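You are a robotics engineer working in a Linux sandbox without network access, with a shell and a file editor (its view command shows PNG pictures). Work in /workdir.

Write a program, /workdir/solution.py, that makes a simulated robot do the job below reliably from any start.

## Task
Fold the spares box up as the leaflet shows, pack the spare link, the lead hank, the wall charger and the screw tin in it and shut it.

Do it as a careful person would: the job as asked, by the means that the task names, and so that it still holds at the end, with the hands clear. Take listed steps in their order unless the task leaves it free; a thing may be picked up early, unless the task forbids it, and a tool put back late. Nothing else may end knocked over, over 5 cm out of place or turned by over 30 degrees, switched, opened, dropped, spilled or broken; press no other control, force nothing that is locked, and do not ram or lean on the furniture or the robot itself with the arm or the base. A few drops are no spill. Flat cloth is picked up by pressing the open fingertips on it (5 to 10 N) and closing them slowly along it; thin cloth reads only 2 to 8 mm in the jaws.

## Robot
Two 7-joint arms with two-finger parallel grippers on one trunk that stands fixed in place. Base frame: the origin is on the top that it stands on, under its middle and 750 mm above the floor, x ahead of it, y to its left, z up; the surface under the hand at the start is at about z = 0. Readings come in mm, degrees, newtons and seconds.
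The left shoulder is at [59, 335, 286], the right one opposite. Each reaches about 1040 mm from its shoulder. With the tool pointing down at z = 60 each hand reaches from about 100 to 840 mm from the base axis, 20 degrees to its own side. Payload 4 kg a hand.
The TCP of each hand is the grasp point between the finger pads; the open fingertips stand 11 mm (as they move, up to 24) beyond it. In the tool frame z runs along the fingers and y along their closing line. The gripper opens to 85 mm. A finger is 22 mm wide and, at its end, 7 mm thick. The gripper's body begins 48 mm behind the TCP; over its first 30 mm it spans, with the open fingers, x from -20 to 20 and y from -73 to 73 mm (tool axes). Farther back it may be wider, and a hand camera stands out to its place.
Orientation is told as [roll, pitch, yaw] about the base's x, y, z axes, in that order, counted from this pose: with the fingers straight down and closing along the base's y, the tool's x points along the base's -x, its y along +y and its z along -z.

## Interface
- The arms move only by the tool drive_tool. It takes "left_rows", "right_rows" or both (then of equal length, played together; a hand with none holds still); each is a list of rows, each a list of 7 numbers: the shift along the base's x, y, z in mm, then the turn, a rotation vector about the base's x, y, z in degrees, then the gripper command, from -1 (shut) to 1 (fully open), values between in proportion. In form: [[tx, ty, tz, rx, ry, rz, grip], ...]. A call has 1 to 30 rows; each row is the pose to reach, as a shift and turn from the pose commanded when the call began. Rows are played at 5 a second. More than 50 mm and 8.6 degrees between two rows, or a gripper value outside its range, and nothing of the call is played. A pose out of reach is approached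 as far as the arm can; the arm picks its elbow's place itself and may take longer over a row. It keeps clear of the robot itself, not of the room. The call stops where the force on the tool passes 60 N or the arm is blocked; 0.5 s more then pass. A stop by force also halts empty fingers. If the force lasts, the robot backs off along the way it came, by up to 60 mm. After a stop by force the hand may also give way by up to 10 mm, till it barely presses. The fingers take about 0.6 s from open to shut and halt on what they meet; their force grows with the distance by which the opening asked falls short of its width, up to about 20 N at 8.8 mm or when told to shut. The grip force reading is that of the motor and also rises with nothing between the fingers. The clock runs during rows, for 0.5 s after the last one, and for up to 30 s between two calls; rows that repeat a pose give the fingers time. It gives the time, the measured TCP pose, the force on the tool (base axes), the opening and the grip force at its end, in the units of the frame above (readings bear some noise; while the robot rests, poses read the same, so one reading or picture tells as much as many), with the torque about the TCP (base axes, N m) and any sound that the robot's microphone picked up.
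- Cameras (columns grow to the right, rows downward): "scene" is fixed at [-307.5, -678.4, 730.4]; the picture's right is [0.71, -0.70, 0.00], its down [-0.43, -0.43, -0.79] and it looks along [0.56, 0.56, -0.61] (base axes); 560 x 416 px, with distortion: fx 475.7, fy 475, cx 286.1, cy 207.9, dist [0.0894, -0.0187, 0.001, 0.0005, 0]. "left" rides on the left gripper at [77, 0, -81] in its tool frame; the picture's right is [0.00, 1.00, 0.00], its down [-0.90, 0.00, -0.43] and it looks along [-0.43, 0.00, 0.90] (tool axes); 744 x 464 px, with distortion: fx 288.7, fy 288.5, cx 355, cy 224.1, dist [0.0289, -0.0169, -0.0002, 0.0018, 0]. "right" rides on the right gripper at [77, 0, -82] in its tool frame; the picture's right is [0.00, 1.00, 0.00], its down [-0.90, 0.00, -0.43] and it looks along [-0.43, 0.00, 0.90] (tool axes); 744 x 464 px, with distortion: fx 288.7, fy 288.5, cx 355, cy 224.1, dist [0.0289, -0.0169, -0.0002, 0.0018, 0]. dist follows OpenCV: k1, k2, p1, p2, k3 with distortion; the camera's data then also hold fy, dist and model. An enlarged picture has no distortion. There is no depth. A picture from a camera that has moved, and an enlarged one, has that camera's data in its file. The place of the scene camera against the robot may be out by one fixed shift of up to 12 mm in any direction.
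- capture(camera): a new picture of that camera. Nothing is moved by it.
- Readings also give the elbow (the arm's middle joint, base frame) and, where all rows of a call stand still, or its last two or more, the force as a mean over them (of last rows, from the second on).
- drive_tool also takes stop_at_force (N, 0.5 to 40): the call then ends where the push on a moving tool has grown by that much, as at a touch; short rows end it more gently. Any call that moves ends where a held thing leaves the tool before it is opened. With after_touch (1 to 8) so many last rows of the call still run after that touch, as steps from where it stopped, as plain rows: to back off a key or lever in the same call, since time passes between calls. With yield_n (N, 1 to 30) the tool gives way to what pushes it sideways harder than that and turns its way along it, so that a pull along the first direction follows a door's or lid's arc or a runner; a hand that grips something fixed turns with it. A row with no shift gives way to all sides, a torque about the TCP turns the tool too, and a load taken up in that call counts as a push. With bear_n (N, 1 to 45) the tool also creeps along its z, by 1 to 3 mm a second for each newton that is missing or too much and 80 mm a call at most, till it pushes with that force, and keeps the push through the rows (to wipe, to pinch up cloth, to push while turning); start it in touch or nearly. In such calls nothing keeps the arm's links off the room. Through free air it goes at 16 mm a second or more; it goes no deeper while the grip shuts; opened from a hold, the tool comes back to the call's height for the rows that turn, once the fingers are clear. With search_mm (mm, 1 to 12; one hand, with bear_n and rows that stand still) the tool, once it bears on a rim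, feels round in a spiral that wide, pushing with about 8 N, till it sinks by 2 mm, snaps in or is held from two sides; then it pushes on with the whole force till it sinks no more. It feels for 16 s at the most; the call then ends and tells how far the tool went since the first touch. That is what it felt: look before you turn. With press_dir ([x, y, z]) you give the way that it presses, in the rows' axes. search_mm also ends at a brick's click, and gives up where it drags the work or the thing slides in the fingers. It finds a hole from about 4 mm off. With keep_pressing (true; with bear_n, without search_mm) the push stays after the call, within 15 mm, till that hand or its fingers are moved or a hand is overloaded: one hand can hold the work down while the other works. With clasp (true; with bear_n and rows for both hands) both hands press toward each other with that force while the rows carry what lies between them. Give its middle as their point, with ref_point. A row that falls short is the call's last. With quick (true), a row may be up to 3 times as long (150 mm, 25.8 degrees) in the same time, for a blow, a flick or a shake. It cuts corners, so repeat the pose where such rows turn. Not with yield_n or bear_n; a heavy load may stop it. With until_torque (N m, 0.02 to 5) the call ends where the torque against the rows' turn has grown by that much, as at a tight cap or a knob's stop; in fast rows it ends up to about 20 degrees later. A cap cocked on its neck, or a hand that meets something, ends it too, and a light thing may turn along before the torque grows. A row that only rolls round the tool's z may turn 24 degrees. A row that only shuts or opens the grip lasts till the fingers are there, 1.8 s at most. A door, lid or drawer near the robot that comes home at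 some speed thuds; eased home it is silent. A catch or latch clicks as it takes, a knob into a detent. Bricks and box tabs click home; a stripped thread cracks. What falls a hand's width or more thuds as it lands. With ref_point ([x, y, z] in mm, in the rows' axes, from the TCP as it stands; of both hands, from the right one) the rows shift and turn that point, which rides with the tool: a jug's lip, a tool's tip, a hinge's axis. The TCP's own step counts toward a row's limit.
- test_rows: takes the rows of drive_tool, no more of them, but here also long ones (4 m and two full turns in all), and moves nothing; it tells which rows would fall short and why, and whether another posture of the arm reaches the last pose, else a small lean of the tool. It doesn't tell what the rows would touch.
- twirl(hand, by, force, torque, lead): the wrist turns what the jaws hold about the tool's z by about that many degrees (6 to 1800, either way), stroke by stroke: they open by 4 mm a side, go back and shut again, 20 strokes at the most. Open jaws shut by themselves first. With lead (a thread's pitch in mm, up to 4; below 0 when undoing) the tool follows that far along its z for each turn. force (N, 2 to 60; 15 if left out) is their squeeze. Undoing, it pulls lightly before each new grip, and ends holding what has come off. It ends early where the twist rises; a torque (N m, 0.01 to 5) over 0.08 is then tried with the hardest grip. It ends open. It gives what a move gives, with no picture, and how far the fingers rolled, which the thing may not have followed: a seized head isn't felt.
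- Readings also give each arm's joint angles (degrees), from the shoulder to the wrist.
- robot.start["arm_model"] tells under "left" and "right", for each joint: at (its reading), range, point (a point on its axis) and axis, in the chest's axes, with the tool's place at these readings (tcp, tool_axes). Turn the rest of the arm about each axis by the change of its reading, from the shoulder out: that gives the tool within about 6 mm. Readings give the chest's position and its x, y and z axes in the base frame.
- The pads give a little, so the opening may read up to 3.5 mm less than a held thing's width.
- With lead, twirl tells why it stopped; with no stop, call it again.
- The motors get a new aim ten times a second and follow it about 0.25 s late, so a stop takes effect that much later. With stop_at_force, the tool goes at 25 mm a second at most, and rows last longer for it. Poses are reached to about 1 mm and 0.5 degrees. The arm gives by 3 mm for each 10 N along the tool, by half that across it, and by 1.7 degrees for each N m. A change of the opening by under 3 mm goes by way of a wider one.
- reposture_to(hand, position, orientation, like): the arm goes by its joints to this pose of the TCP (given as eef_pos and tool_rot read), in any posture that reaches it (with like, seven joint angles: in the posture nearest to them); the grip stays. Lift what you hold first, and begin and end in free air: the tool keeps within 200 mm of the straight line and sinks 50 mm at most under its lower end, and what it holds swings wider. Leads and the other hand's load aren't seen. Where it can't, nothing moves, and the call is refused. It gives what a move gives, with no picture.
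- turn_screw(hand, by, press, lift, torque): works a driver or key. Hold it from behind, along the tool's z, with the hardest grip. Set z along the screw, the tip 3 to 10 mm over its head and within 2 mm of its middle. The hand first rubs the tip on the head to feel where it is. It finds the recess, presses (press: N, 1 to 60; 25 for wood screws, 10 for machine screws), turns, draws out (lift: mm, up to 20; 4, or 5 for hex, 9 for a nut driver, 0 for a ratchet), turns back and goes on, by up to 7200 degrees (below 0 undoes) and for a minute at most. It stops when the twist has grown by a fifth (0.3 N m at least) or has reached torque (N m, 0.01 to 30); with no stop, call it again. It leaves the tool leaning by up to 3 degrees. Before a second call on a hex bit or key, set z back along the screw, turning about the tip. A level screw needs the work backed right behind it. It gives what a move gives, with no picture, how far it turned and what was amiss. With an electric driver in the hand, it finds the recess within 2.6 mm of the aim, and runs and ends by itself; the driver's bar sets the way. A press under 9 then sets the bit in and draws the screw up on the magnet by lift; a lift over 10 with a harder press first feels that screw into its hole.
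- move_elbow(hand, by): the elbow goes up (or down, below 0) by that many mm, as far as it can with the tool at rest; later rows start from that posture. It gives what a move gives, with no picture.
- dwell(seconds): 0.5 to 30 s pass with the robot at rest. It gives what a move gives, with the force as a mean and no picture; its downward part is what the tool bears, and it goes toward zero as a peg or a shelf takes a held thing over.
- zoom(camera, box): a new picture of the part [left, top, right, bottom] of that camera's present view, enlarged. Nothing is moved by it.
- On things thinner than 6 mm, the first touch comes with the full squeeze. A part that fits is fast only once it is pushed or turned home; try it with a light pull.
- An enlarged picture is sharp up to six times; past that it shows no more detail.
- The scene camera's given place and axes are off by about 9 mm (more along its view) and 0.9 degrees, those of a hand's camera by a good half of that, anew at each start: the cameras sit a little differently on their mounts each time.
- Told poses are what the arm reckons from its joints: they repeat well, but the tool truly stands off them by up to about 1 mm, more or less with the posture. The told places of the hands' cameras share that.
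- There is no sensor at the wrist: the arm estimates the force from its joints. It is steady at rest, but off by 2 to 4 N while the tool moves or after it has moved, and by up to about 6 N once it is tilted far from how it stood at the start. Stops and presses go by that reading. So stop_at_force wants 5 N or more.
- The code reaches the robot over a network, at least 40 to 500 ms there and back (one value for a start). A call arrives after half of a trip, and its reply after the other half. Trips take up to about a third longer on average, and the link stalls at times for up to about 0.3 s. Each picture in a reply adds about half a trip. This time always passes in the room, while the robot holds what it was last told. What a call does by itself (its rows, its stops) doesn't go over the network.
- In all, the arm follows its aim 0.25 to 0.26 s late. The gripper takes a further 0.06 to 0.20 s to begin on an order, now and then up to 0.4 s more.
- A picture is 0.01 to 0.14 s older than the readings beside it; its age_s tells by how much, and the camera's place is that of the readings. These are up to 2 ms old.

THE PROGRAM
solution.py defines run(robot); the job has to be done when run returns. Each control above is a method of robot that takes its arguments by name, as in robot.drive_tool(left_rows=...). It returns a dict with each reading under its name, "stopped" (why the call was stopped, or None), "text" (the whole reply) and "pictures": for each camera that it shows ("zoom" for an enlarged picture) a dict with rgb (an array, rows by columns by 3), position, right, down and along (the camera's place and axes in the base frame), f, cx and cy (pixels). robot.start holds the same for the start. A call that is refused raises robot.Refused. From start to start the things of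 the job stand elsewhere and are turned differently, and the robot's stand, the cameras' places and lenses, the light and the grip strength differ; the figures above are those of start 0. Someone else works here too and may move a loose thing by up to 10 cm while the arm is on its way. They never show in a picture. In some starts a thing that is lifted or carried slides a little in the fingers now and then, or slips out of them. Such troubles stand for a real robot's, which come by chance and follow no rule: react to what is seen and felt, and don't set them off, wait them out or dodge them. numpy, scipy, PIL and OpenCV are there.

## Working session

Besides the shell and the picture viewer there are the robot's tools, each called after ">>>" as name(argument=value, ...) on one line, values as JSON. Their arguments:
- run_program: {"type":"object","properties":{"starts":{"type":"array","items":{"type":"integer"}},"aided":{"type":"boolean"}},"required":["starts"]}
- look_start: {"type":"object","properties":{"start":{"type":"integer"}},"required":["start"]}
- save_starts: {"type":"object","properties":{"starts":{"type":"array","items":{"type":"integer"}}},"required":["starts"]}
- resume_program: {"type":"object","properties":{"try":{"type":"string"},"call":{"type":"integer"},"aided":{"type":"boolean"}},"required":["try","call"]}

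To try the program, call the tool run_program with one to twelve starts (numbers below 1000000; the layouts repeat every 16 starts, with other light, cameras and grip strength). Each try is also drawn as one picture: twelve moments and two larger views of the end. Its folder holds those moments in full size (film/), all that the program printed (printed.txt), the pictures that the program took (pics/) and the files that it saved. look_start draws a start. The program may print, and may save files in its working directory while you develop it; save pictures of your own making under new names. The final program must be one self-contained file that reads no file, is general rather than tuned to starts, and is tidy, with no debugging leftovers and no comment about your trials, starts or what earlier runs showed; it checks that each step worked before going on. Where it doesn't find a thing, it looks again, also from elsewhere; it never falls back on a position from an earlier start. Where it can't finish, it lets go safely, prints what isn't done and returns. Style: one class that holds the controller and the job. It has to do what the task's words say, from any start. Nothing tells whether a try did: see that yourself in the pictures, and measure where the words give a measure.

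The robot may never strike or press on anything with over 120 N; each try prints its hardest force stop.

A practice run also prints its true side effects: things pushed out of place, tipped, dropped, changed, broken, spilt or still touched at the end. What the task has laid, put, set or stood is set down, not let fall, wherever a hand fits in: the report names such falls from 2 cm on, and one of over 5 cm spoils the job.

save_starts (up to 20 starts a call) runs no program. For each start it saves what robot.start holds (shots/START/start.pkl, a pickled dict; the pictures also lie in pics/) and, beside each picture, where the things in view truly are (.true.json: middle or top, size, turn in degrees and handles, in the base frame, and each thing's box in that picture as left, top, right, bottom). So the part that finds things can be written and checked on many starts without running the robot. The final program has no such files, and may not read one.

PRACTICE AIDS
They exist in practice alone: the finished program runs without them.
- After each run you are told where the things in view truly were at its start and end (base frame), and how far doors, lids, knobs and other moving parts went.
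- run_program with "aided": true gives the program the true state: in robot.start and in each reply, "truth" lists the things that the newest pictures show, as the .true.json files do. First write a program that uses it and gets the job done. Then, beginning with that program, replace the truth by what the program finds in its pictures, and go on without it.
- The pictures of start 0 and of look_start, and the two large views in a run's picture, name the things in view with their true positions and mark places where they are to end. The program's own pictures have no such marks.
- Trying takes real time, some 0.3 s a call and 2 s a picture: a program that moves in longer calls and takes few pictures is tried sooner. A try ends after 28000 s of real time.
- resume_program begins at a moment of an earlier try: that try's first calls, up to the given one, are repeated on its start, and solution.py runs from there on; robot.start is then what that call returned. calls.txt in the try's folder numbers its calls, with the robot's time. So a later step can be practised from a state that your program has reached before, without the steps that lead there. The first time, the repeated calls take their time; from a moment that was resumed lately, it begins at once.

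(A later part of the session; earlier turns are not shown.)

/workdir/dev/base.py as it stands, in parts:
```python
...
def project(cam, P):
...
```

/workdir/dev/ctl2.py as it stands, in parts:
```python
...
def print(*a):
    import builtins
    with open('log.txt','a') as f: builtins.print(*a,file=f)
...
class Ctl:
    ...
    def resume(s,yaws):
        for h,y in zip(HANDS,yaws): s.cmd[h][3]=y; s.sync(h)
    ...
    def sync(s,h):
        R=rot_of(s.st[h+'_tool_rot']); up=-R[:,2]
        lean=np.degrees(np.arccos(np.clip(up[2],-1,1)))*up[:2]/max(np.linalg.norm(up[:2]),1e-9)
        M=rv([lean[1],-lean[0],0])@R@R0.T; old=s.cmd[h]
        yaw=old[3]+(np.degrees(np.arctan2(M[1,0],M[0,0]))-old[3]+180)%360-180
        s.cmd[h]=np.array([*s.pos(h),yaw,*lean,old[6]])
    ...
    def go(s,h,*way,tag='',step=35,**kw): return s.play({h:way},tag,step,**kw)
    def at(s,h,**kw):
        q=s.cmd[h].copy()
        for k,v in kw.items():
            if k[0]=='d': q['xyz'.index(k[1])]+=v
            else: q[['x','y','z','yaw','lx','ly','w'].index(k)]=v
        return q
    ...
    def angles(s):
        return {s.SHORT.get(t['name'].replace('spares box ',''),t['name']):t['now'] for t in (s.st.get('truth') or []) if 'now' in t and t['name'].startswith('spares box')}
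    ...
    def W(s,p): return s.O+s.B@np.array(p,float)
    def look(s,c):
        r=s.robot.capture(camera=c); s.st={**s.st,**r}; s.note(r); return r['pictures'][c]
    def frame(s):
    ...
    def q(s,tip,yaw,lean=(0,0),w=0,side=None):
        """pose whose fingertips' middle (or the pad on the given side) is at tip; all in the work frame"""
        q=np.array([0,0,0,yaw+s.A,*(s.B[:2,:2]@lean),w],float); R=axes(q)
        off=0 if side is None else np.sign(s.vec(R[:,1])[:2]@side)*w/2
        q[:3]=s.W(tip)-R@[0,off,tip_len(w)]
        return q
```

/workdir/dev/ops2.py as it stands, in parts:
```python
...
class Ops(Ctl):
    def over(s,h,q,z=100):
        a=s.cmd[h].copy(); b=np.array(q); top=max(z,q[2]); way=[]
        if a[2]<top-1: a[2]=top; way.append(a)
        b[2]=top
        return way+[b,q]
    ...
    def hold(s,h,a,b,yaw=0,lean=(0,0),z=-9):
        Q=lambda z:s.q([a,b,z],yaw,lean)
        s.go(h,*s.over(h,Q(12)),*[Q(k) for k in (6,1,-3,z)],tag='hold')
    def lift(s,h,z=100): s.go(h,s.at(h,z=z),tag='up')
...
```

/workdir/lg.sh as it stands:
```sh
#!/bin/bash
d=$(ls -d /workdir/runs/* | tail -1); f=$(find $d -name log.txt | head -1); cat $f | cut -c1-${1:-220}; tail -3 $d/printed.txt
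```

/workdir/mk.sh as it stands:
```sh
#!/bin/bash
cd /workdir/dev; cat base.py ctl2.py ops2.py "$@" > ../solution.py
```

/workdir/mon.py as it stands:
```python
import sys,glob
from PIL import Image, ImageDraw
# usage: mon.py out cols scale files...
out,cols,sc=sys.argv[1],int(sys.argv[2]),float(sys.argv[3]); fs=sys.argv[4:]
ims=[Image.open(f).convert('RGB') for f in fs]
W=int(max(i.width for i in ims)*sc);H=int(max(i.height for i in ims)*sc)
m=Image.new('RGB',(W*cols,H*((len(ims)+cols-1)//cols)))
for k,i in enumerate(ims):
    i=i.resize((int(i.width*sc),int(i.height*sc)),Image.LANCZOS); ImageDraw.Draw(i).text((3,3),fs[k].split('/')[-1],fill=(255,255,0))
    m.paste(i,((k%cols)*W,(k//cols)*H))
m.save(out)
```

```bash
cd /workdir; ./lg.sh | tail -n +10
```

```text
   99  | l p(67,164,200) e(-0.2,-0.7,0.5) F(-1,-1,0) w85 g0 el(100,349,704)  >> 
  107 hold | r p(-9,-32,28) e(-0.5,0.2,15.8) F(-4,-7,43) w0 g30 el(270,-168,613)  >> 
  110  | l p(7,144,200) e(-0.3,-0.1,-0.1) F(1,0,0) w60 g0 el(48,336,706)  >> 
  112  | l p(-93,63,110) e(-0.6,0.1,0.2) F(1,1,0) w60 g0 el(150,250,689)  >> 
  114 down | l p(-123,32,21) e(0.6,-0.1,0.6) F(0,-0,3) w60 g0 el(102,106,639)  >> 
  116 press | l p(-119,33,20) e(-6.7,1.1,-0.4) F(-16,1,3) w62 g8 el(113,107,639)  >> 
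  117 curl | l p(-115,34,35) e(-6.6,2.0,-0.6) F(-16,3,2) w62 g8 el(129,127,648)  >> h3=7 h2=8 h1=3 box[224.0, 27.0, 1.0, -91.0, 0]
  118 curl | l p(-109,34,46) e(-7.4,2.0,-0.1) F(-17,4,4) w63 g9 el(142,144,654)  >> h3=15 h2=17
  119 curl | l p(-96,34,56) e(-5.8,1.9,1.8) F(-15,4,12) w62 g10 el(155,161,659)  >> h3=37 h2=23 h1=-0
  121 rel | l p(-124,32,24) e(0.1,-0.2,-0.1) F(-0,-0,1) w60 g0 el(103,110,642)  >> h3=15 h2=9
frame [224.2  27.4   0. ] -1.22 1 5
  123 stand | l p(-83,32,42) e(-2.1,0.3,0.8) F(-6,1,3) w61 g3 el(154,145,652)  >> h3=43 h1=12 h2=29
  125 close | l p(-107,33,45) e(-1.3,0.5,0.7) F(-3,1,1) w10 g2 el(135,142,655)  >> h3=42 h2=32
  126 pinch | l p(-109,32,44) e(-1.1,0.4,0.4) F(-6,2,1) w3 g35 el(169,151,651)  >> h3=45 h2=34 h1=10
  127 raise10 | l p(-107,32,50) e(0.1,0.4,-0.7) F(-2,-1,-2) w3 g35 el(171,159,654)  >> h3=40 h2=31 h1=19
  128 raise20 | l p(-104,32,57) e(1.3,0.5,-0.9) F(2,0,-4) w3 g35 el(174,168,657)  >> h3=34 h2=26 h1=29
  129 raise30 | l p(-100,33,62) e(1.9,0.6,-2.2) F(4,1,-9) w3 g35 el(176,176,660)  >> h3=30 h2=21 h1=38
  131 raise45 | l p(-94,32,69) e(1.8,0.4,-4.2) F(3,0,-14) w3 g35 el(181,186,662)  >> h3=22 h2=16 h1=51
  132 raise60 | l p(-86,32,74) e(1.0,0.4,-6.0) F(2,0,-21) w3 g34 el(187,194,663)  >> h3=15 h2=11 h1=63 eLF=76
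  133 raise75 | l p(-77,33,77) e(0.1,1.4,-6.4) F(-2,3,-21) w3 g35 el(193,202,664)  >> h3=8 h2=8 h1=74 eLF=81 eRF=81 SL=63
  135 open | l p(-98,32,70) e(-0.1,-0.4,0.1) F(-1,-0,1) w30 g1 el(180,187,663)  >> h3=22 h2=15 h1=37 eLF=74 eRF=77
  136 up | l p(-98,33,119) e(0.2,0.6,-0.6) F(0,1,-1) w30 g0 el(166,243,684)  >> h1=35
frame [223.8  27.8   0. ] -1.08 1 5
```

```bash
cd /workdir; cat > dev/e11.py <<'EOF'
def run(robot):
    c=Ops(robot); c.resume((90,-180)); c.frame(); print(c.angles())
    c.go('left',[130,110,140,90,0,0,42])
    c.lift('right',70); c.hold('right',45,-45,yaw=-180,lean=(3,-3),z=-9)
    h='left'; n=np.array([-1.,0]); w=42; P=np.array([-66.6,25])
    # inner pad's tip corner at x (outward from the hinge), z
    Q=lambda x,z,w=w:c.q([*(P+n*x),z],90,n*2,w,-n)
    c.go(h,*c.over(h,Q(58,47)),tag='down')
    for p in ((45,49),(35,55),(25,60),(10,62),(-3,61),(-11,58),(-17,52),(-20,46),(-21,40),(-20,34)):
        c.go(h,Q(*p),step=6,tag='roll%d,%d'%p)
    c.go(h,*[Q(-20,34,k) for k in (38,34,30,26,23)],tag='close')
    for p in ((-19,28,22),(-16,23,19),(-13,20,16),(-10,19,12)):
        c.go(h,Q(*p),Q(*p),tag='roll%d,%d,%d'%p)
    G=lambda w,z=19:c.q([*(P+n*-3.3),z],90,(0,0),w)
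    c.go(h,G(6),G(0),G(0),G(0),tag='pinch')
    c.go(h,G(16),G(16),tag='open'); c.go(h,G(30),G(30),tag='open')
    c.go(h,c.at(h,z=120),tag='up'); c.frame()
    c.lift('right')
EOF
./mk.sh e11.py
```

```text
(no output)
```

>>> resume_program(try="026_start9", call=71, aided=true)

```text
start 9: the program crashed; ended at 141 s after 3 calls; force stops 1, the hardest at 70 N; side effects: spares is still touched; picture: runs/027_start9/film.png
truly, at the start (base frame, mm): spares box middle [200.0, -16.0, 2.0], turned -96.0 degrees; spare link middle [132.0, 222.0, 8.0], turned 3.0 degrees; spares box inside top [201.0, -16.0, 3.0], turned -96.0 degrees; lead hank middle [270.0, 171.0, 11.0], turned -3.0 degrees; wall charger middle [55.0, -198.0, 11.0], turned -120.0 degrees; screw tin middle [130.0, -263.0, 9.0], turned -68.0 degrees; box leaflet middle [368.0, -372.0, 133.0], turned -87.0 degrees; spares box right lid wing middle [357.0, -139.0, 2.0], turned to 0.0 degrees (shut 90.0, open 0.0); spares box left lid wing middle [379.0, 72.0, 2.0], turned to 0.0 degrees (shut 90.0, open 0.0); spares box left back ear middle [296.0, 90.0, 2.0], turned to 0.0 degrees (shut 90.0, open 0.0); spares box right back ear middle [272.0, -140.0, 2.0], turned to 0.0 degrees (shut 90.0, open 0.0); spares box lid flap middle [441.0, -41.0, 2.0], turned to 0.0 degrees (shut 90.0, open 0.0); spares box lid middle [365.0, -33.0, 2.0], turned to -0.0 degrees (shut 90.0, open 0.0); spares box back wall middle [285.0, -25.0, 2.0], turned to -0.0 degrees (shut 90.0, open 0.0); spares box left side middle [212.0, 99.0, 2.0], turned to 0.0 degrees (shut 90.0, open 0.0); spares box right side middle [188.0, -131.0, 2.0], turned to 0.0 degrees (shut 90.0, open 0.0)
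truly, at the end (base frame, mm): spares box middle [224.0, 28.0, 2.0], turned -91.0 degrees; spare link middle [132.0, 222.0, 8.0], turned 3.0 degrees; spares box inside top [225.0, 28.0, 3.0], turned -91.0 degrees; lead hank middle [269.0, 171.0, 11.0], turned -5.0 degrees; wall charger middle [55.0, -198.0, 11.0], turned -120.0 degrees; screw tin middle [130.0, -263.0, 9.0], turned -68.0 degrees; spares box right back ear middle [292.0, -61.0, 28.0], turned to 72.8 degrees (shut 90.0, open 0.0); spares box back wall middle [309.0, 26.0, 2.0], turned to 0.2 degrees (shut 90.0, open 0.0); spares box right side middle [222.0, -78.0, 18.0], turned to 61.9 degrees (shut 90.0, open 0.0); spares box left front ear middle [156.0, 114.0, 29.0], turned to 73.9 degrees (shut 90.0, open 0.0); spares box right front ear middle [154.0, -56.0, 29.0], turned to 76.9 degrees (shut 90.0, open 0.0); spares box inner wall middle [116.0, 30.0, 46.0], turned to 21.7 degrees (shut 90.0, open 0.0); spares box lid middle [390.0, 24.0, 2.0], turned to -0.2 degrees (shut 90.0, open 0.0); spares box left back ear middle [295.0, 113.0, 28.0], turned to 72.0 degrees (shut 90.0, open 0.0); spares box front wall middle [141.0, 29.0, 12.0], turned to 34.7 degrees (shut 90.0, open 0.0); spares box right lid wing middle [390.0, -82.0, 2.0], turned to 0.0 degrees (shut 90.0, open 0.0)
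truly, parts that move: spares box right lid wing turns from 90 (shut) to 0 (open) degrees: 0 at the start, 0 to 0 on the way, 0 at the end; spares box left lid wing turns from 90 (shut) to 0 (open) degrees: 0 at the start, 0 to 0 on the way, 0 at the end; spares box left back ear turns from 90 (shut) to 0 (open) degrees: 0 at the start, 0 to 72.1 on the way, 72 at the end; spares box right back ear turns from 90 (shut) to 0 (open) degrees: 0 at the start, 0 to 73 on the way, 72.8 at the end; spares box lid flap turns from 90 (shut) to 0 (open) degrees: 0 at the start, 0 to 0 on the way, -0 at the end; spares box lid turns from 90 (shut) to 0 (open) degrees: -0 at the start, -0.2 to -0 on the way, -0.2 at the end; spares box back wall turns from 90 (shut) to 0 (open) degrees: -0 at the start, -0 to 0.7 on the way, 0.2 at the end; spares box left side turns from 90 (shut) to 0 (open) degrees: 0 at the start, 0 to 89.6 on the way, 63.3 at the end
Traceback (most recent call last):
  File "solution.py", line 190, in run
    c.lift('right',70); c.hold('right',45,-45,yaw=-180,lean=(3,-3),z=-9)
                        ~~~~~~^^^^^^^^^^^^^^^^^^^^^^^^^^^^^^^^^^^^^^^^^^
  File "solution.py", line 152, in hold
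    s.go(h,*s.over(h,Q(12)),*[Q(k) for k in (6,1,-3,z)],tag='hold')
    ~~~~^^^^^^^^^^^^^^^^^^^^^^^^^^^^^^^^^^^^^^^^^^^^^^^^^^^^^^^^^^^
  File "solution.py", line 97, in go
    def go(s,h,*way,tag='',step=35,**kw): return s.play({h:way},tag,step,**kw)
                                                 ~~~~~~^^^^^^^^^^^^^^^^^^^^^^^
  File "solution.py", line 95, in play
    if 'stop_at_force' not in kw: raise RuntimeError(r['stopped'])
                                  ^^^^^^^^^^^^^^^^^^^^^^^^^^^^^^^^
RuntimeError: stopped in row 9 (right hand): the force on the tool passed its limit at 70 N (the readings are from after the stop); the commanded pose is now the measured one
```

```bash
cd /workdir; ./lg.sh; tail -3 runs/026_start9/calls.txt
```

```text
frame [223.8  27.8   0. ] -1.08 1 5
{'SR': 61.9, 'eRF': 76.9, 'h3': 21.7, 'h1': 34.8, 'eRB': 72.8, 'h2': 15.3, 'BW': 0.7, 'eLF': 74.0, 'SL': 63.3, 'eLB': 72.0}
  138  | l p(-96,80,141) e(-0.5,-0.1,0.7) F(-0,-1,-0) w42 g0 el(126,300,700)  >> SR=62 eRF=77 h1=35 eRB=73 h2=15 h3=22 eLF=74 SL=63 eLB=72 box[224.0, 28.0, 1.0, -91.0, 0]
  139 up | r p(-11,-34,54) e(-1.6,-1.3,-16.3) F(-1,-1,1) w0 g32 el(254,-183,629)  >> 
  141 hold | r p(45,-47,27) e(-1.1,-0.7,12.1) F(-1,-2,6) w0 g30 el(228,-147,625) stopped in row 9 (right hand): the force on the tool passed its limit at 70 N (the readings are from after the stop); the commanded pose is
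    if 'stop_at_force' not in kw: raise RuntimeError(r['stopped'])
                                  ^^^^^^^^^^^^^^^^^^^^^^^^^^^^^^^^
RuntimeError: stopped in row 9 (right hand): the force on the tool passed its limit at 70 N (the readings are from after the stop); the commanded pose is now the measured one
69 133.4 s drive_tool
70 135.3 s drive_tool
71 136.5 s drive_tool
```

```bash
cd /workdir; sed -i "s/c.lift('right',70); c.hold/c.lift('right',80); c.sync('right'); c.hold/" dev/e11.py; ./mk.sh e11.py
```

```text
(no output)
```

>>> resume_program(try="026_start9", call=71, aided=true)

```text
start 9: the program crashed; ended at 162 s after 18 calls; force stops 0; side effects: spares is still touched; spares inner is still touched; picture: runs/028_start9/film.png
truly, at the start (base frame, mm): spares box middle [200.0, -16.0, 2.0], turned -96.0 degrees; spare link middle [132.0, 222.0, 8.0], turned 3.0 degrees; spares box inside top [201.0, -16.0, 3.0], turned -96.0 degrees; lead hank middle [270.0, 171.0, 11.0], turned -3.0 degrees; wall charger middle [55.0, -198.0, 11.0], turned -120.0 degrees; screw tin middle [130.0, -263.0, 9.0], turned -68.0 degrees; box leaflet middle [368.0, -372.0, 133.0], turned -87.0 degrees; spares box right lid wing middle [357.0, -139.0, 2.0], turned to 0.0 degrees (shut 90.0, open 0.0); spares box left lid wing middle [379.0, 72.0, 2.0], turned to 0.0 degrees (shut 90.0, open 0.0); spares box left back ear middle [296.0, 90.0, 2.0], turned to 0.0 degrees (shut 90.0, open 0.0); spares box right back ear middle [272.0, -140.0, 2.0], turned to 0.0 degrees (shut 90.0, open 0.0); spares box lid flap middle [441.0, -41.0, 2.0], turned to 0.0 degrees (shut 90.0, open 0.0); spares box lid middle [365.0, -33.0, 2.0], turned to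 -0.0 degrees (shut 90.0, open 0.0); spares box back wall middle [285.0, -25.0, 2.0], turned to -0.0 degrees (shut 90.0, open 0.0); spares box left side middle [212.0, 99.0, 2.0], turned to 0.0 degrees (shut 90.0, open 0.0); spares box right side middle [188.0, -131.0, 2.0], turned to 0.0 degrees (shut 90.0, open 0.0)
truly, at the end (base frame, mm): spares box middle [228.0, 28.0, 2.0], turned -91.0 degrees; spare link middle [132.0, 222.0, 8.0], turned 3.0 degrees; spares box inside top [230.0, 28.0, 3.0], turned -91.0 degrees; lead hank middle [269.0, 171.0, 11.0], turned -5.0 degrees; wall charger middle [55.0, -198.0, 11.0], turned -120.0 degrees; screw tin middle [130.0, -263.0, 9.0], turned -68.0 degrees; spares box inner wall middle [151.0, 30.0, 23.0], turned to 30.7 degrees (shut 90.0, open 0.0); spares box wall top middle [130.0, 31.0, 19.0], turned to 119.8 degrees (shut 90.0, open 0.0); spares box right back ear middle [296.0, -60.0, 28.0], turned to 72.8 degrees (shut 90.0, open 0.0); spares box front wall middle [144.0, 30.0, 9.0], turned to 24.0 degrees (shut 90.0, open 0.0); spares box back wall middle [314.0, 26.0, 2.0], turned to 0.1 degrees (shut 90.0, open 0.0); spares box left front ear middle [175.0, 114.0, 28.0], turned to 108.4 degrees (shut 90.0, open 0.0); spares box right side middle [225.0, -77.0, 19.0], turned to 62.9 degrees (shut 90.0, open 0.0); spares box right front ear middle [170.0, -56.0, 29.0], turned to 108.1 degrees (shut 90.0, open 0.0); spares box left side middle [231.0, 133.0, 19.0], turned to 63.8 degrees (shut 90.0, open 0.0); spares box lid middle [394.0, 24.0, 2.0], turned to -0.1 degrees (shut 90.0, open 0.0)
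truly, parts that move: spares box right lid wing turns from 90 (shut) to 0 (open) degrees: 0 at the start, 0 to 0 on the way, 0 at the end; spares box left lid wing turns from 90 (shut) to 0 (open) degrees: 0 at the start, 0 to 0 on the way, 0 at the end; spares box left back ear turns from 90 (shut) to 0 (open) degrees: 0 at the start, 0 to 72 on the way, 72 at the end; spares box right back ear turns from 90 (shut) to 0 (open) degrees: 0 at the start, 0 to 72.8 on the way, 72.8 at the end; spares box lid flap turns from 90 (shut) to 0 (open) degrees: 0 at the start, 0 to 0 on the way, 0 at the end; spares box lid turns from 90 (shut) to 0 (open) degrees: -0 at the start, -0.1 to -0 on the way, -0.1 at the end; spares box back wall turns from 90 (shut) to 0 (open) degrees: -0 at the start, -0 to 0.7 on the way, 0.1 at the end; spares box left side turns from 90 (shut) to 0 (open) degrees: 0 at the start, 0 to 69.3 on the way, 63.8 at the end
Traceback (most recent call last):
  File "solution.py", line 199, in run
    c.go(h,Q(*p),Q(*p),tag='roll%d,%d,%d'%p)
    ~~~~^^^^^^^^^^^^^^^^^^^^^^^^^^^^^^^^^^^^
  File "solution.py", line 97, in go
    def go(s,h,*way,tag='',step=35,**kw): return s.play({h:way},tag,step,**kw)
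                                                 ~~~~~~^^^^^^^^^^^^^^^^^^^^^^^
  File "solution.py", line 95, in play
    if 'stop_at_force' not in kw: raise RuntimeError(r['stopped'])
                                  ^^^^^^^^^^^^^^^^^^^^^^^^^^^^^^^^
RuntimeError: stopped in row 2 (left hand): the held thing left the tool; the commanded pose is now the measured one
```

```bash
cd /workdir; ./lg.sh
```

```text
frame [223.8  27.8   0. ] -1.08 1 5
{'SR': 61.9, 'eRF': 76.9, 'h3': 21.7, 'h1': 34.8, 'eRB': 72.8, 'h2': 15.3, 'BW': 0.7, 'eLF': 74.0, 'SL': 63.3, 'eLB': 72.0}
  138  | l p(-96,80,141) e(-0.5,-0.1,0.7) F(-0,-1,-0) w42 g0 el(126,300,700)  >> SR=62 eRF=77 h1=35 eRB=73 h2=15 h3=22 eLF=74 SL=63 eLB=72 box[224.0, 28.0, 1.0, -91.0, 0]
  139 up | r p(-10,-34,64) e(-1.3,-1.0,-16.1) F(-1,-2,-0) w0 g32 el(247,-189,635)  >> 
  142 hold | r p(47,-46,27) e(0.5,0.3,11.5) F(-5,-6,30) w0 g30 el(232,-149,625)  >> 
  143 down | l p(-148,23,70) e(-1.6,-1.7,1.1) F(-2,0,3) w42 g0 el(144,164,663)  >> h3=30 h2=21 h1=22
  144 roll45,49 | l p(-134,24,72) e(-0.7,-1.1,1.3) F(-4,-1,3) w43 g0 el(152,171,664)  >> h3=33 h2=23 h1=25
  146 roll35,55 | l p(-124,25,77) e(-0.3,-0.4,0.3) F(-4,-1,2) w43 g0 el(160,180,666)  >> h3=29 h2=20 h1=34
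  147 roll25,60 | l p(-114,25,83) e(-0.5,-0.1,1.2) F(-4,1,1) w43 g0 el(165,190,668)  >> h1=43
  148 roll10,62 | l p(-98,24,85) e(-0.1,-0.9,1.3) F(-3,-0,3) w43 g0 el(174,197,669)  >> h3=30 h2=23 h1=53
  149 roll-3,61 | l p(-85,24,84) e(-0.0,-0.6,1.6) F(-3,-1,3) w44 g0 el(181,200,667)  >> h1=61
  150 roll-11,58 | l p(-78,24,81) e(-0.4,-0.7,1.6) F(-3,-1,3) w44 g0 el(186,199,665)  >> h3=35 h2=26 h1=62
  152 roll-17,52 | l p(-72,24,75) e(-0.2,-0.5,1.7) F(-2,-2,4) w45 g0 el(190,194,662)  >> h3=38 h2=29
  153 roll-20,46 | l p(-68,24,69) e(0.5,-0.7,1.8) F(-1,-1,4) w45 g0 el(192,188,659)  >> h3=40
  154 roll-21,40 | l p(-69,24,65) e(-1.2,-0.7,3.6) F(-3,0,12) w46 g1 el(194,184,657)  >> h3=42 h2=35 h1=56
  156 roll-20,34 | l p(-71,24,60) e(-3.0,-0.7,4.8) F(-7,1,15) w47 g4 el(196,178,654)  >> h2=54 h1=46
  157 close | l p(-66,24,65) e(-6.8,-0.9,7.0) F(-16,2,23) w44 g24 el(210,189,653)  >> h3=16 h2=58 h1=56
  159 roll-19,28,22 | l p(-66,24,60) e(-6.3,-0.7,7.9) F(-16,3,27) w43 g26 el(209,183,651)  >> h3=13 h2=88 h1=46 eLF=87 SR=65 eRF=88 SL=67
  160 roll-16,23,19 | l p(-70,24,55) e(-9.2,-0.7,8.2) F(-20,4,29) w43 g26 el(209,177,648)  >> h3=12 h2=96 h1=37 eLF=84 SR=67 eRF=86 SL=69
  162 roll-13,20,16 | l p(-65,25,48) e(-2.4,-0.4,3.8) F(-2,-1,5) w16 g0 el(209,169,645) stopped in row 2 (left hand): the held thing left the tool; the commanded pose is now the measured one >> h3=30 h2=120 h1=24 eLF=108
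    if 'stop_at_force' not in kw: raise RuntimeError(r['stopped'])
                                  ^^^^^^^^^^^^^^^^^^^^^^^^^^^^^^^^
RuntimeError: stopped in row 2 (left hand): the held thing left the tool; the commanded pose is now the measured one
```

```bash
cd /workdir; ls runs/028_start9/film; python3 mon.py /tmp/a.png 3 1.0 $(ls runs/028_start9/film/* | tail -9)
```

```text
00_135s.png
01_135s.png
02_143s.png
03_143s.png
04_143s.png
05_152s.png
06_152s.png
07_160s.png
08_160s.png
09_160s.png
10_162s.png
11_162s.png
```

View /tmp/a.png

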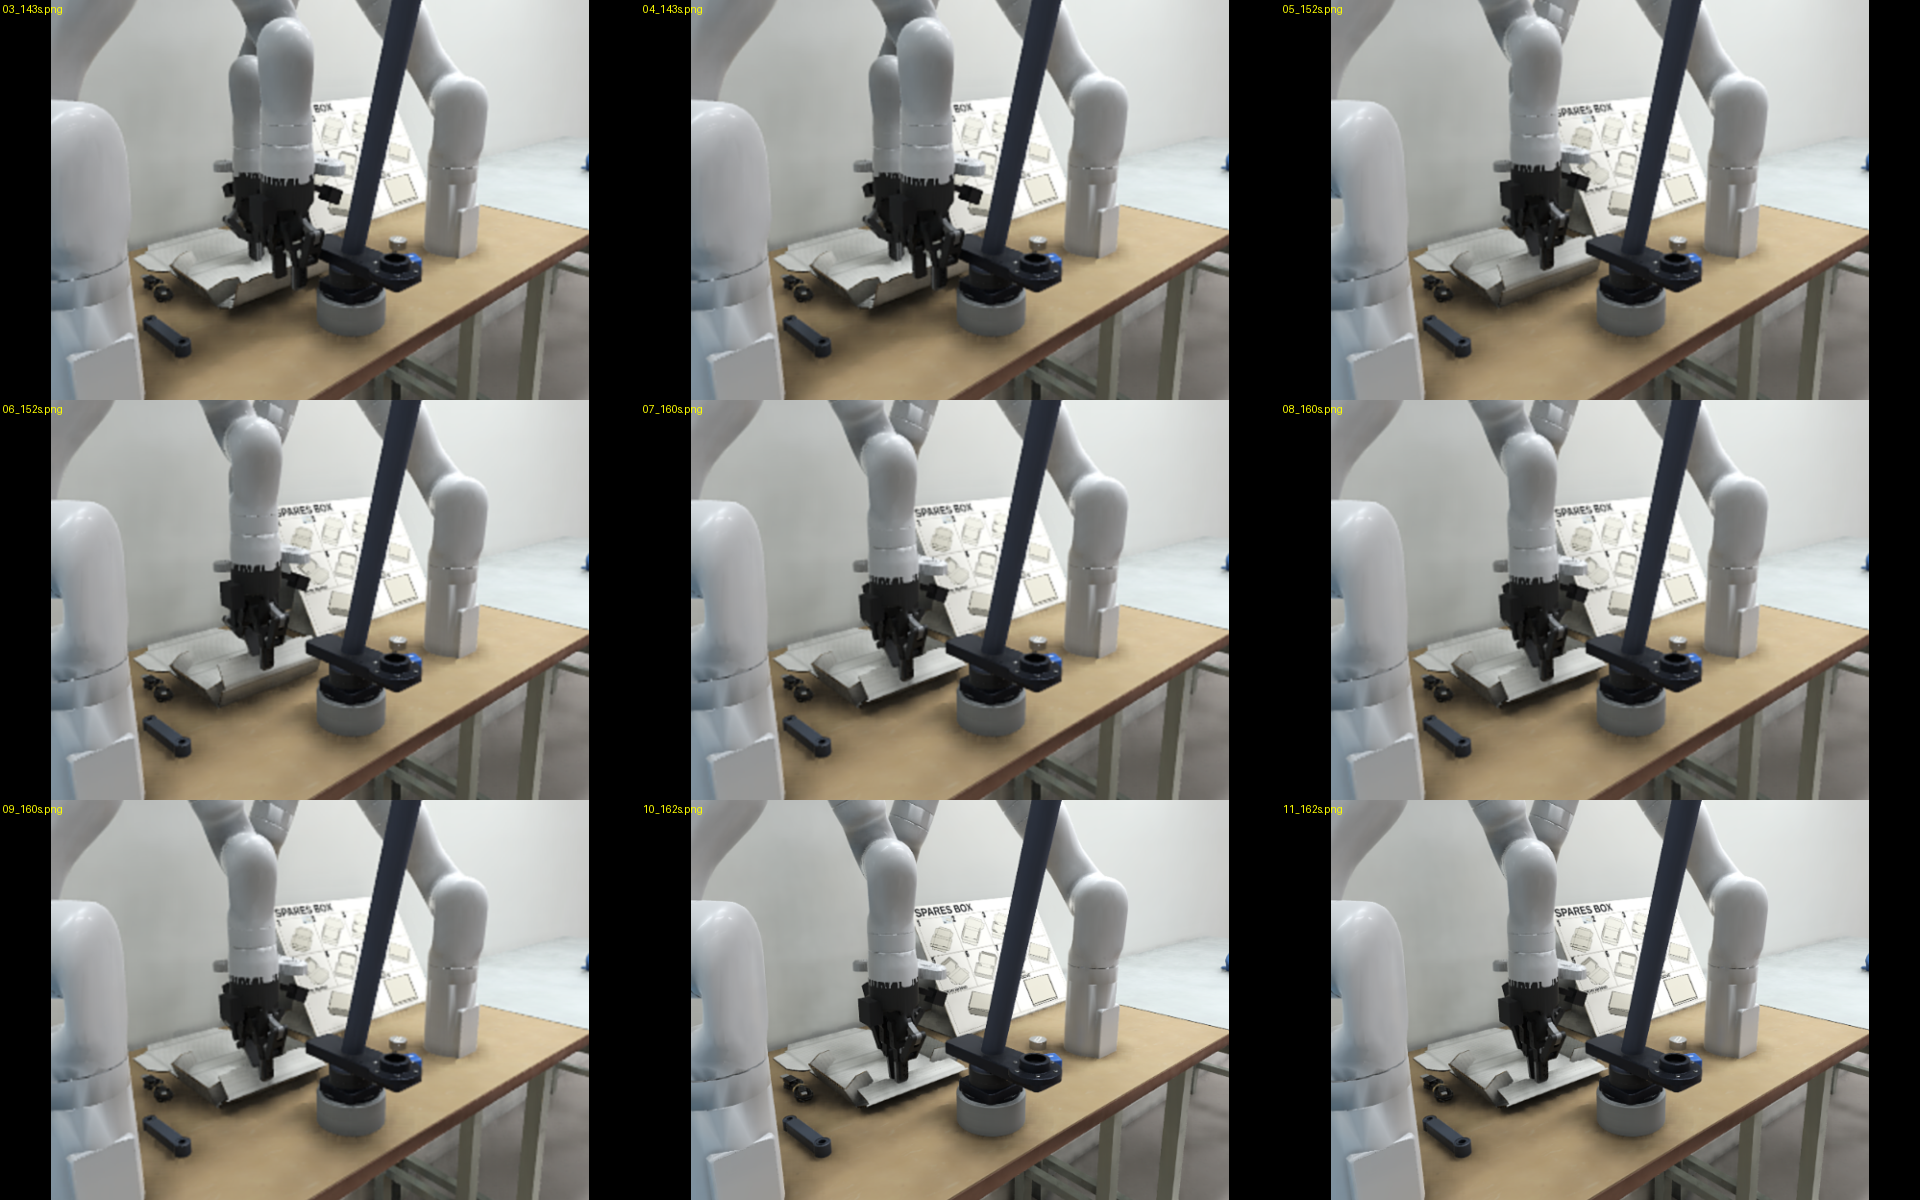

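```bash
cd /workdir; cat > dev/e11.py <<'EOF'
def snap(c,p,r=70):
    cam=c.look('scene'); u,v=project(cam,c.W(p))
    c.robot.zoom(camera='scene',box=[int(u-r*.7),int(v-r*.6),int(u+r*.7),int(v+r*.4)])
def run(robot):
    c=Ops(robot); c.resume((90,-180)); c.frame(); print(c.angles())
    c.go('left',[130,110,140,90,0,0,42])
    c.lift('right',80); c.sync('right'); c.go('right',[260,-150,150,-180,0,0,85])
    c.go('right',[170,-150,110,-90,0,-15,85])
    h='left'; n=np.array([-1.,0]); w=42; P=np.array([-66.6,25])
    Q=lambda x,z,w=w:c.q([*(P+n*x),z],90,n*2,w,-n)
    c.go(h,*c.over(h,Q(58,47)),tag='down'); snap(c,[-100,25,50]); c.look('left')
    for p in ((45,49),(35,55),(25,60),(10,62)):
        c.go(h,Q(*p),step=6,tag='roll%d,%d'%p); c.look('left')
    snap(c,[-100,25,50])
EOF
sed -i "s/    c.go('right',\[170,-150,110,-90,0,-15,85\])/    c.hold('right',45,-45,yaw=-180,lean=(3,-3),z=-9)/; s/; c.go('right',\[260,-150,150,-180,0,0,85\])//" dev/e11.py; ./mk.sh e11.py
```

```text
(no output)
```

>>> resume_program(try="026_start9", call=71, aided=true)

```text
start 9: the program ran to its end; ended at 151 s after 17 calls; force stops 0; side effects: spares is still touched; spares inner is still touched; picture: runs/029_start9/film.png
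truly, at the start (base frame, mm): spares box middle [200.0, -16.0, 2.0], turned -96.0 degrees; spare link middle [132.0, 222.0, 8.0], turned 3.0 degrees; spares box inside top [201.0, -16.0, 3.0], turned -96.0 degrees; lead hank middle [270.0, 171.0, 11.0], turned -3.0 degrees; wall charger middle [55.0, -198.0, 11.0], turned -120.0 degrees; screw tin middle [130.0, -263.0, 9.0], turned -68.0 degrees; box leaflet middle [368.0, -372.0, 133.0], turned -87.0 degrees; spares box right lid wing middle [357.0, -139.0, 2.0], turned to 0.0 degrees (shut 90.0, open 0.0); spares box left lid wing middle [379.0, 72.0, 2.0], turned to 0.0 degrees (shut 90.0, open 0.0); spares box left back ear middle [296.0, 90.0, 2.0], turned to 0.0 degrees (shut 90.0, open 0.0); spares box right back ear middle [272.0, -140.0, 2.0], turned to 0.0 degrees (shut 90.0, open 0.0); spares box lid flap middle [441.0, -41.0, 2.0], turned to 0.0 degrees (shut 90.0, open 0.0); spares box lid middle [365.0, -33.0, 2.0], turned to -0.0 degrees (shut 90.0, open 0.0); spares box back wall middle [285.0, -25.0, 2.0], turned to -0.0 degrees (shut 90.0, open 0.0); spares box left side middle [212.0, 99.0, 2.0], turned to 0.0 degrees (shut 90.0, open 0.0); spares box right side middle [188.0, -131.0, 2.0], turned to 0.0 degrees (shut 90.0, open 0.0)
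truly, at the end (base frame, mm): spares box middle [224.0, 28.0, 1.0], turned -91.0 degrees; spare link middle [132.0, 222.0, 8.0], turned 3.0 degrees; spares box inside top [226.0, 28.0, 3.0], turned -91.0 degrees; lead hank middle [269.0, 171.0, 11.0], turned -5.0 degrees; wall charger middle [55.0, -198.0, 11.0], turned -120.0 degrees; screw tin middle [130.0, -263.0, 9.0], turned -68.0 degrees; spares box inner wall middle [138.0, 30.0, 56.0], turned to 30.5 degrees (shut 90.0, open 0.0); spares box right back ear middle [292.0, -60.0, 28.0], turned to 72.8 degrees (shut 90.0, open 0.0); spares box wall top middle [134.0, 30.0, 35.0], turned to 22.8 degrees (shut 90.0, open 0.0); spares box back wall middle [310.0, 26.0, 1.0], turned to 0.3 degrees (shut 90.0, open 0.0); spares box front wall middle [146.0, 29.0, 17.0], turned to 53.0 degrees (shut 90.0, open 0.0); spares box right side middle [222.0, -78.0, 18.0], turned to 61.9 degrees (shut 90.0, open 0.0); spares box left front ear middle [156.0, 114.0, 29.0], turned to 73.9 degrees (shut 90.0, open 0.0); spares box right front ear middle [154.0, -56.0, 29.0], turned to 76.9 degrees (shut 90.0, open 0.0); spares box lid middle [390.0, 25.0, 2.0], turned to -0.1 degrees (shut 90.0, open 0.0); spares box left back ear middle [296.0, 113.0, 28.0], turned to 72.0 degrees (shut 90.0, open 0.0)
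truly, parts that move: spares box right lid wing turns from 90 (shut) to 0 (open) degrees: 0 at the start, 0 to 0 on the way, 0 at the end; spares box left lid wing turns from 90 (shut) to 0 (open) degrees: 0 at the start, 0 to 0 on the way, 0 at the end; spares box left back ear turns from 90 (shut) to 0 (open) degrees: 0 at the start, 0 to 72 on the way, 72 at the end; spares box right back ear turns from 90 (shut) to 0 (open) degrees: 0 at the start, 0 to 72.8 on the way, 72.8 at the end; spares box lid flap turns from 90 (shut) to 0 (open) degrees: 0 at the start, 0 to 0 on the way, 0 at the end; spares box lid turns from 90 (shut) to 0 (open) degrees: -0 at the start, -0.1 to -0 on the way, -0.1 at the end; spares box back wall turns from 90 (shut) to 0 (open) degrees: -0 at the start, -0 to 0.7 on the way, 0.3 at the end; spares box left side turns from 90 (shut) to 0 (open) degrees: 0 at the start, 0 to 63.3 on the way, 63.3 at the end
```

```bash
cd /workdir; ./lg.sh; d=$(ls -d runs/* | tail -1); ls $d/pics | grep png; python3 mon.py /tmp/a.png 3 0.85 $(ls $d/pics/*zoom.png) $(ls $d/pics/*left.png | tail -5)
```

```text
frame [223.8  27.8   0. ] -1.08 1 5
{'SR': 61.9, 'eRF': 76.9, 'h3': 21.7, 'h1': 34.8, 'eRB': 72.8, 'h2': 15.3, 'BW': 0.7, 'eLF': 74.0, 'SL': 63.3, 'eLB': 72.0}
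  138  | l p(-96,80,140) e(-0.5,-0.0,0.1) F(0,-1,-0) w42 g0 el(127,300,700)  >> SR=62 eRF=77 h1=35 eRB=73 h2=15 h3=22 eLF=74 SL=63 eLB=72 box[224.0, 28.0, 1.0, -91.0, 0]
  139 up | r p(-11,-34,64) e(-2.1,-1.4,-15.8) F(-1,-1,0) w0 g32 el(247,-189,636)  >> 
  141 hold | r p(47,-46,27) e(0.5,0.6,11.6) F(-6,-6,30) w0 g30 el(232,-149,624)  >> 
  143 down | l p(-147,23,70) e(-0.9,-1.6,1.7) F(-2,0,3) w42 g0 el(144,164,663)  >> h3=30 h2=21 h1=23
  146 roll45,49 | l p(-134,24,72) e(-1.1,-1.3,1.0) F(-5,-0,3) w43 g0 el(153,170,664)  >> h3=32 h2=23 h1=25
  147 roll35,55 | l p(-124,24,77) e(-1.0,-0.7,0.9) F(-3,-0,2) w43 g0 el(160,180,666)  >> h3=28 h2=20 h1=34
  149 roll25,60 | l p(-114,25,83) e(-0.6,-0.3,1.0) F(-2,1,2) w43 g0 el(166,189,668)  >> h1=43
  150 roll10,62 | l p(-98,24,85) e(0.3,-0.5,1.2) F(-3,1,3) w43 g0 el(174,196,668)  >> h3=30 h2=23 h1=53
102_scene.png
103_zoom.png
104_left.png
106_left.png
108_left.png
110_left.png
112_left.png
113_scene.png
114_zoom.png
```

View /tmp/a.png

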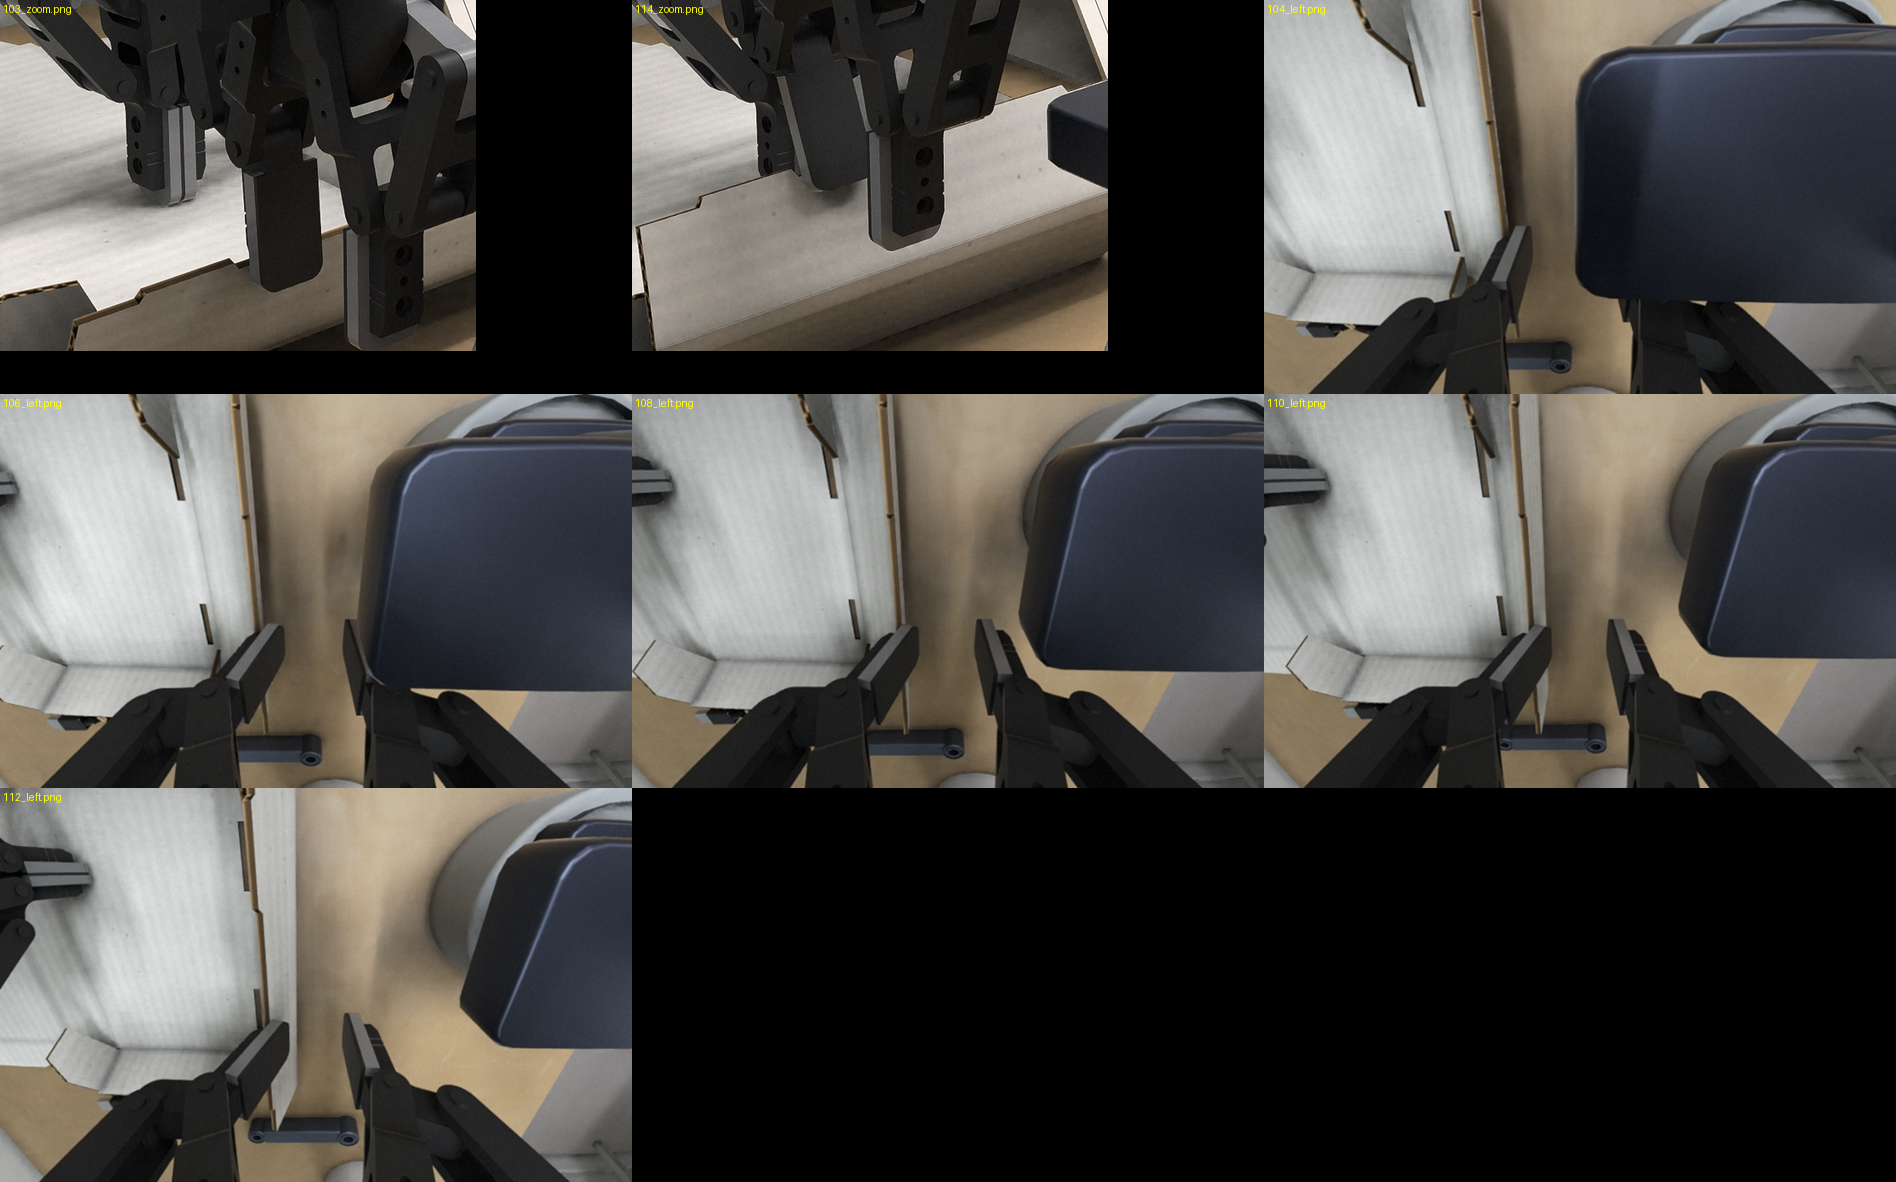

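```bash
cd /workdir; cat > dev/e11.py <<'EOF'
def snap(c,p,r=90):
    cam=c.look('scene'); u,v=project(cam,c.W(p))
    c.robot.zoom(camera='scene',box=[int(u-r*.7),int(v-r*.6),int(u+r*.7),int(v+r*.4)])
def run(robot):
    c=Ops(robot); c.resume((90,-180)); c.frame(); print(c.angles())
    c.go('left',[130,105,140,90,0,0,0])
    c.lift('right',80); c.sync('right'); c.hold('right',45,0,yaw=-180,lean=(10,-5),z=-10)
    h='left'; n=np.array([-1.,0]); P=np.array([-66.6,45])
    Q=lambda x,z:c.q([*(P+n*x),z],90)
    c.go(h,*c.over(h,Q(66,33)),tag='down')
    for p in ((53,33),(44,41),(34,47),(20,50),(3,49),(-3,46),(-6,41),(-6,36),(-6,32)):
        c.go(h,Q(*p),step=6,tag='roll%d,%d'%p)
    snap(c,[-66,25,30])
    h='right'; P=np.array([-66.6,-52])
    c.lift(h,90); c.go(h,c.q([30,-90,80],-90,(0,-9),42),tag='round')
    Q=lambda x,z,w:c.q([*(P+n*x),z],-90,(0,-9),w,-n)
    c.go(h,Q(-28,70,42),Q(-28,45,42),tag='over')
    for p in ((-28,36,42),(-28,28,42),(-25,23,36),(-21,19,30),(-16,16,22),(-12,15,16)):
        c.go(h,Q(*p),Q(*p),tag='tuck%d,%d,%d'%p)
    G=lambda w,z=15:c.q([*(P+n*-3.3),z],-90,(0,-9),w)
    c.go(h,G(8),G(0),G(0),G(0),tag='pinch')
    snap(c,[-66,25,30])
    c.go(h,G(16),G(16),tag='open'); c.go(h,G(30),G(30),tag='open')
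    c.go(h,c.at(h,z=120),tag='up')
    c.lift('left'); c.frame(); snap(c,[-66,25,30])
EOF
./mk.sh e11.py
```

```text
(no output)
```

>>> resume_program(try="026_start9", call=71, aided=true)

```text
start 9: the program crashed; ended at 160 s after 18 calls; force stops 1, the hardest at 77 N; side effects: spares inner is still touched; picture: runs/030_start9/film.png
truly, at the start (base frame, mm): spares box middle [200.0, -16.0, 2.0], turned -96.0 degrees; spare link middle [132.0, 222.0, 8.0], turned 3.0 degrees; spares box inside top [201.0, -16.0, 3.0], turned -96.0 degrees; lead hank middle [270.0, 171.0, 11.0], turned -3.0 degrees; wall charger middle [55.0, -198.0, 11.0], turned -120.0 degrees; screw tin middle [130.0, -263.0, 9.0], turned -68.0 degrees; box leaflet middle [368.0, -372.0, 133.0], turned -87.0 degrees; spares box right lid wing middle [357.0, -139.0, 2.0], turned to 0.0 degrees (shut 90.0, open 0.0); spares box left lid wing middle [379.0, 72.0, 2.0], turned to 0.0 degrees (shut 90.0, open 0.0); spares box left back ear middle [296.0, 90.0, 2.0], turned to 0.0 degrees (shut 90.0, open 0.0); spares box right back ear middle [272.0, -140.0, 2.0], turned to 0.0 degrees (shut 90.0, open 0.0); spares box lid flap middle [441.0, -41.0, 2.0], turned to 0.0 degrees (shut 90.0, open 0.0); spares box lid middle [365.0, -33.0, 2.0], turned to -0.0 degrees (shut 90.0, open 0.0); spares box back wall middle [285.0, -25.0, 2.0], turned to -0.0 degrees (shut 90.0, open 0.0); spares box left side middle [212.0, 99.0, 2.0], turned to 0.0 degrees (shut 90.0, open 0.0); spares box right side middle [188.0, -131.0, 2.0], turned to 0.0 degrees (shut 90.0, open 0.0)
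truly, at the end (base frame, mm): spares box middle [234.0, 36.0, 2.0], turned -99.0 degrees; spare link middle [132.0, 222.0, 8.0], turned 3.0 degrees; spares box inside top [236.0, 35.0, 3.0], turned -99.0 degrees; lead hank middle [269.0, 171.0, 11.0], turned -5.0 degrees; wall charger middle [55.0, -198.0, 11.0], turned -120.0 degrees; screw tin middle [130.0, -263.0, 9.0], turned -68.0 degrees; spares box inner wall middle [163.0, 46.0, 63.0], turned to 18.6 degrees (shut 90.0, open 0.0); spares box wall top middle [158.0, 47.0, 42.0], turned to 14.2 degrees (shut 90.0, open 0.0); spares box front wall middle [163.0, 46.0, 20.0], turned to 74.0 degrees (shut 90.0, open 0.0); spares box left front ear middle [183.0, 132.0, 30.0], turned to 87.0 degrees (shut 90.0, open 0.0); spares box right front ear middle [157.0, -41.0, 30.0], turned to 87.1 degrees (shut 90.0, open 0.0); spares box right side middle [218.0, -70.0, 17.0], turned to 56.1 degrees (shut 90.0, open 0.0); spares box left side middle [250.0, 142.0, 17.0], turned to 56.4 degrees (shut 90.0, open 0.0); spares box right back ear middle [290.0, -63.0, 29.0], turned to 72.7 degrees (shut 90.0, open 0.0); spares box left back ear middle [317.0, 114.0, 29.0], turned to 71.8 degrees (shut 90.0, open 0.0); spares box back wall middle [319.0, 23.0, 2.0], turned to 0.0 degrees (shut 90.0, open 0.0)
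truly, parts that move: spares box right lid wing turns from 90 (shut) to 0 (open) degrees: 0 at the start, 0 to 0 on the way, 0 at the end; spares box left lid wing turns from 90 (shut) to 0 (open) degrees: 0 at the start, 0 to 0 on the way, 0 at the end; spares box left back ear turns from 90 (shut) to 0 (open) degrees: 0 at the start, 0 to 72 on the way, 71.8 at the end; spares box right back ear turns from 90 (shut) to 0 (open) degrees: 0 at the start, 0 to 72.8 on the way, 72.7 at the end; spares box lid flap turns from 90 (shut) to 0 (open) degrees: 0 at the start, 0 to 0 on the way, 0 at the end; spares box lid turns from 90 (shut) to 0 (open) degrees: -0 at the start, -0.1 to -0 on the way, -0.1 at the end; spares box back wall turns from 90 (shut) to 0 (open) degrees: -0 at the start, -0 to 0.7 on the way, 0 at the end; spares box left side turns from 90 (shut) to 0 (open) degrees: 0 at the start, 0 to 64 on the way, 56.4 at the end
Traceback (most recent call last):
  File "solution.py", line 203, in run
    c.go(h,Q(-28,70,42),Q(-28,45,42),tag='over')
    ~~~~^^^^^^^^^^^^^^^^^^^^^^^^^^^^^^^^^^^^^^^^
  File "solution.py", line 97, in go
    def go(s,h,*way,tag='',step=35,**kw): return s.play({h:way},tag,step,**kw)
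                                                 ~~~~~~^^^^^^^^^^^^^^^^^^^^^^^
  File "solution.py", line 95, in play
    if 'stop_at_force' not in kw: raise RuntimeError(r['stopped'])
                                  ^^^^^^^^^^^^^^^^^^^^^^^^^^^^^^^^
RuntimeError: stopped in row 4 (right hand): the force on the tool passed its limit at 77 N (the readings are from after the stop) (hand on the other arm); the commanded pose is now the measured one
```

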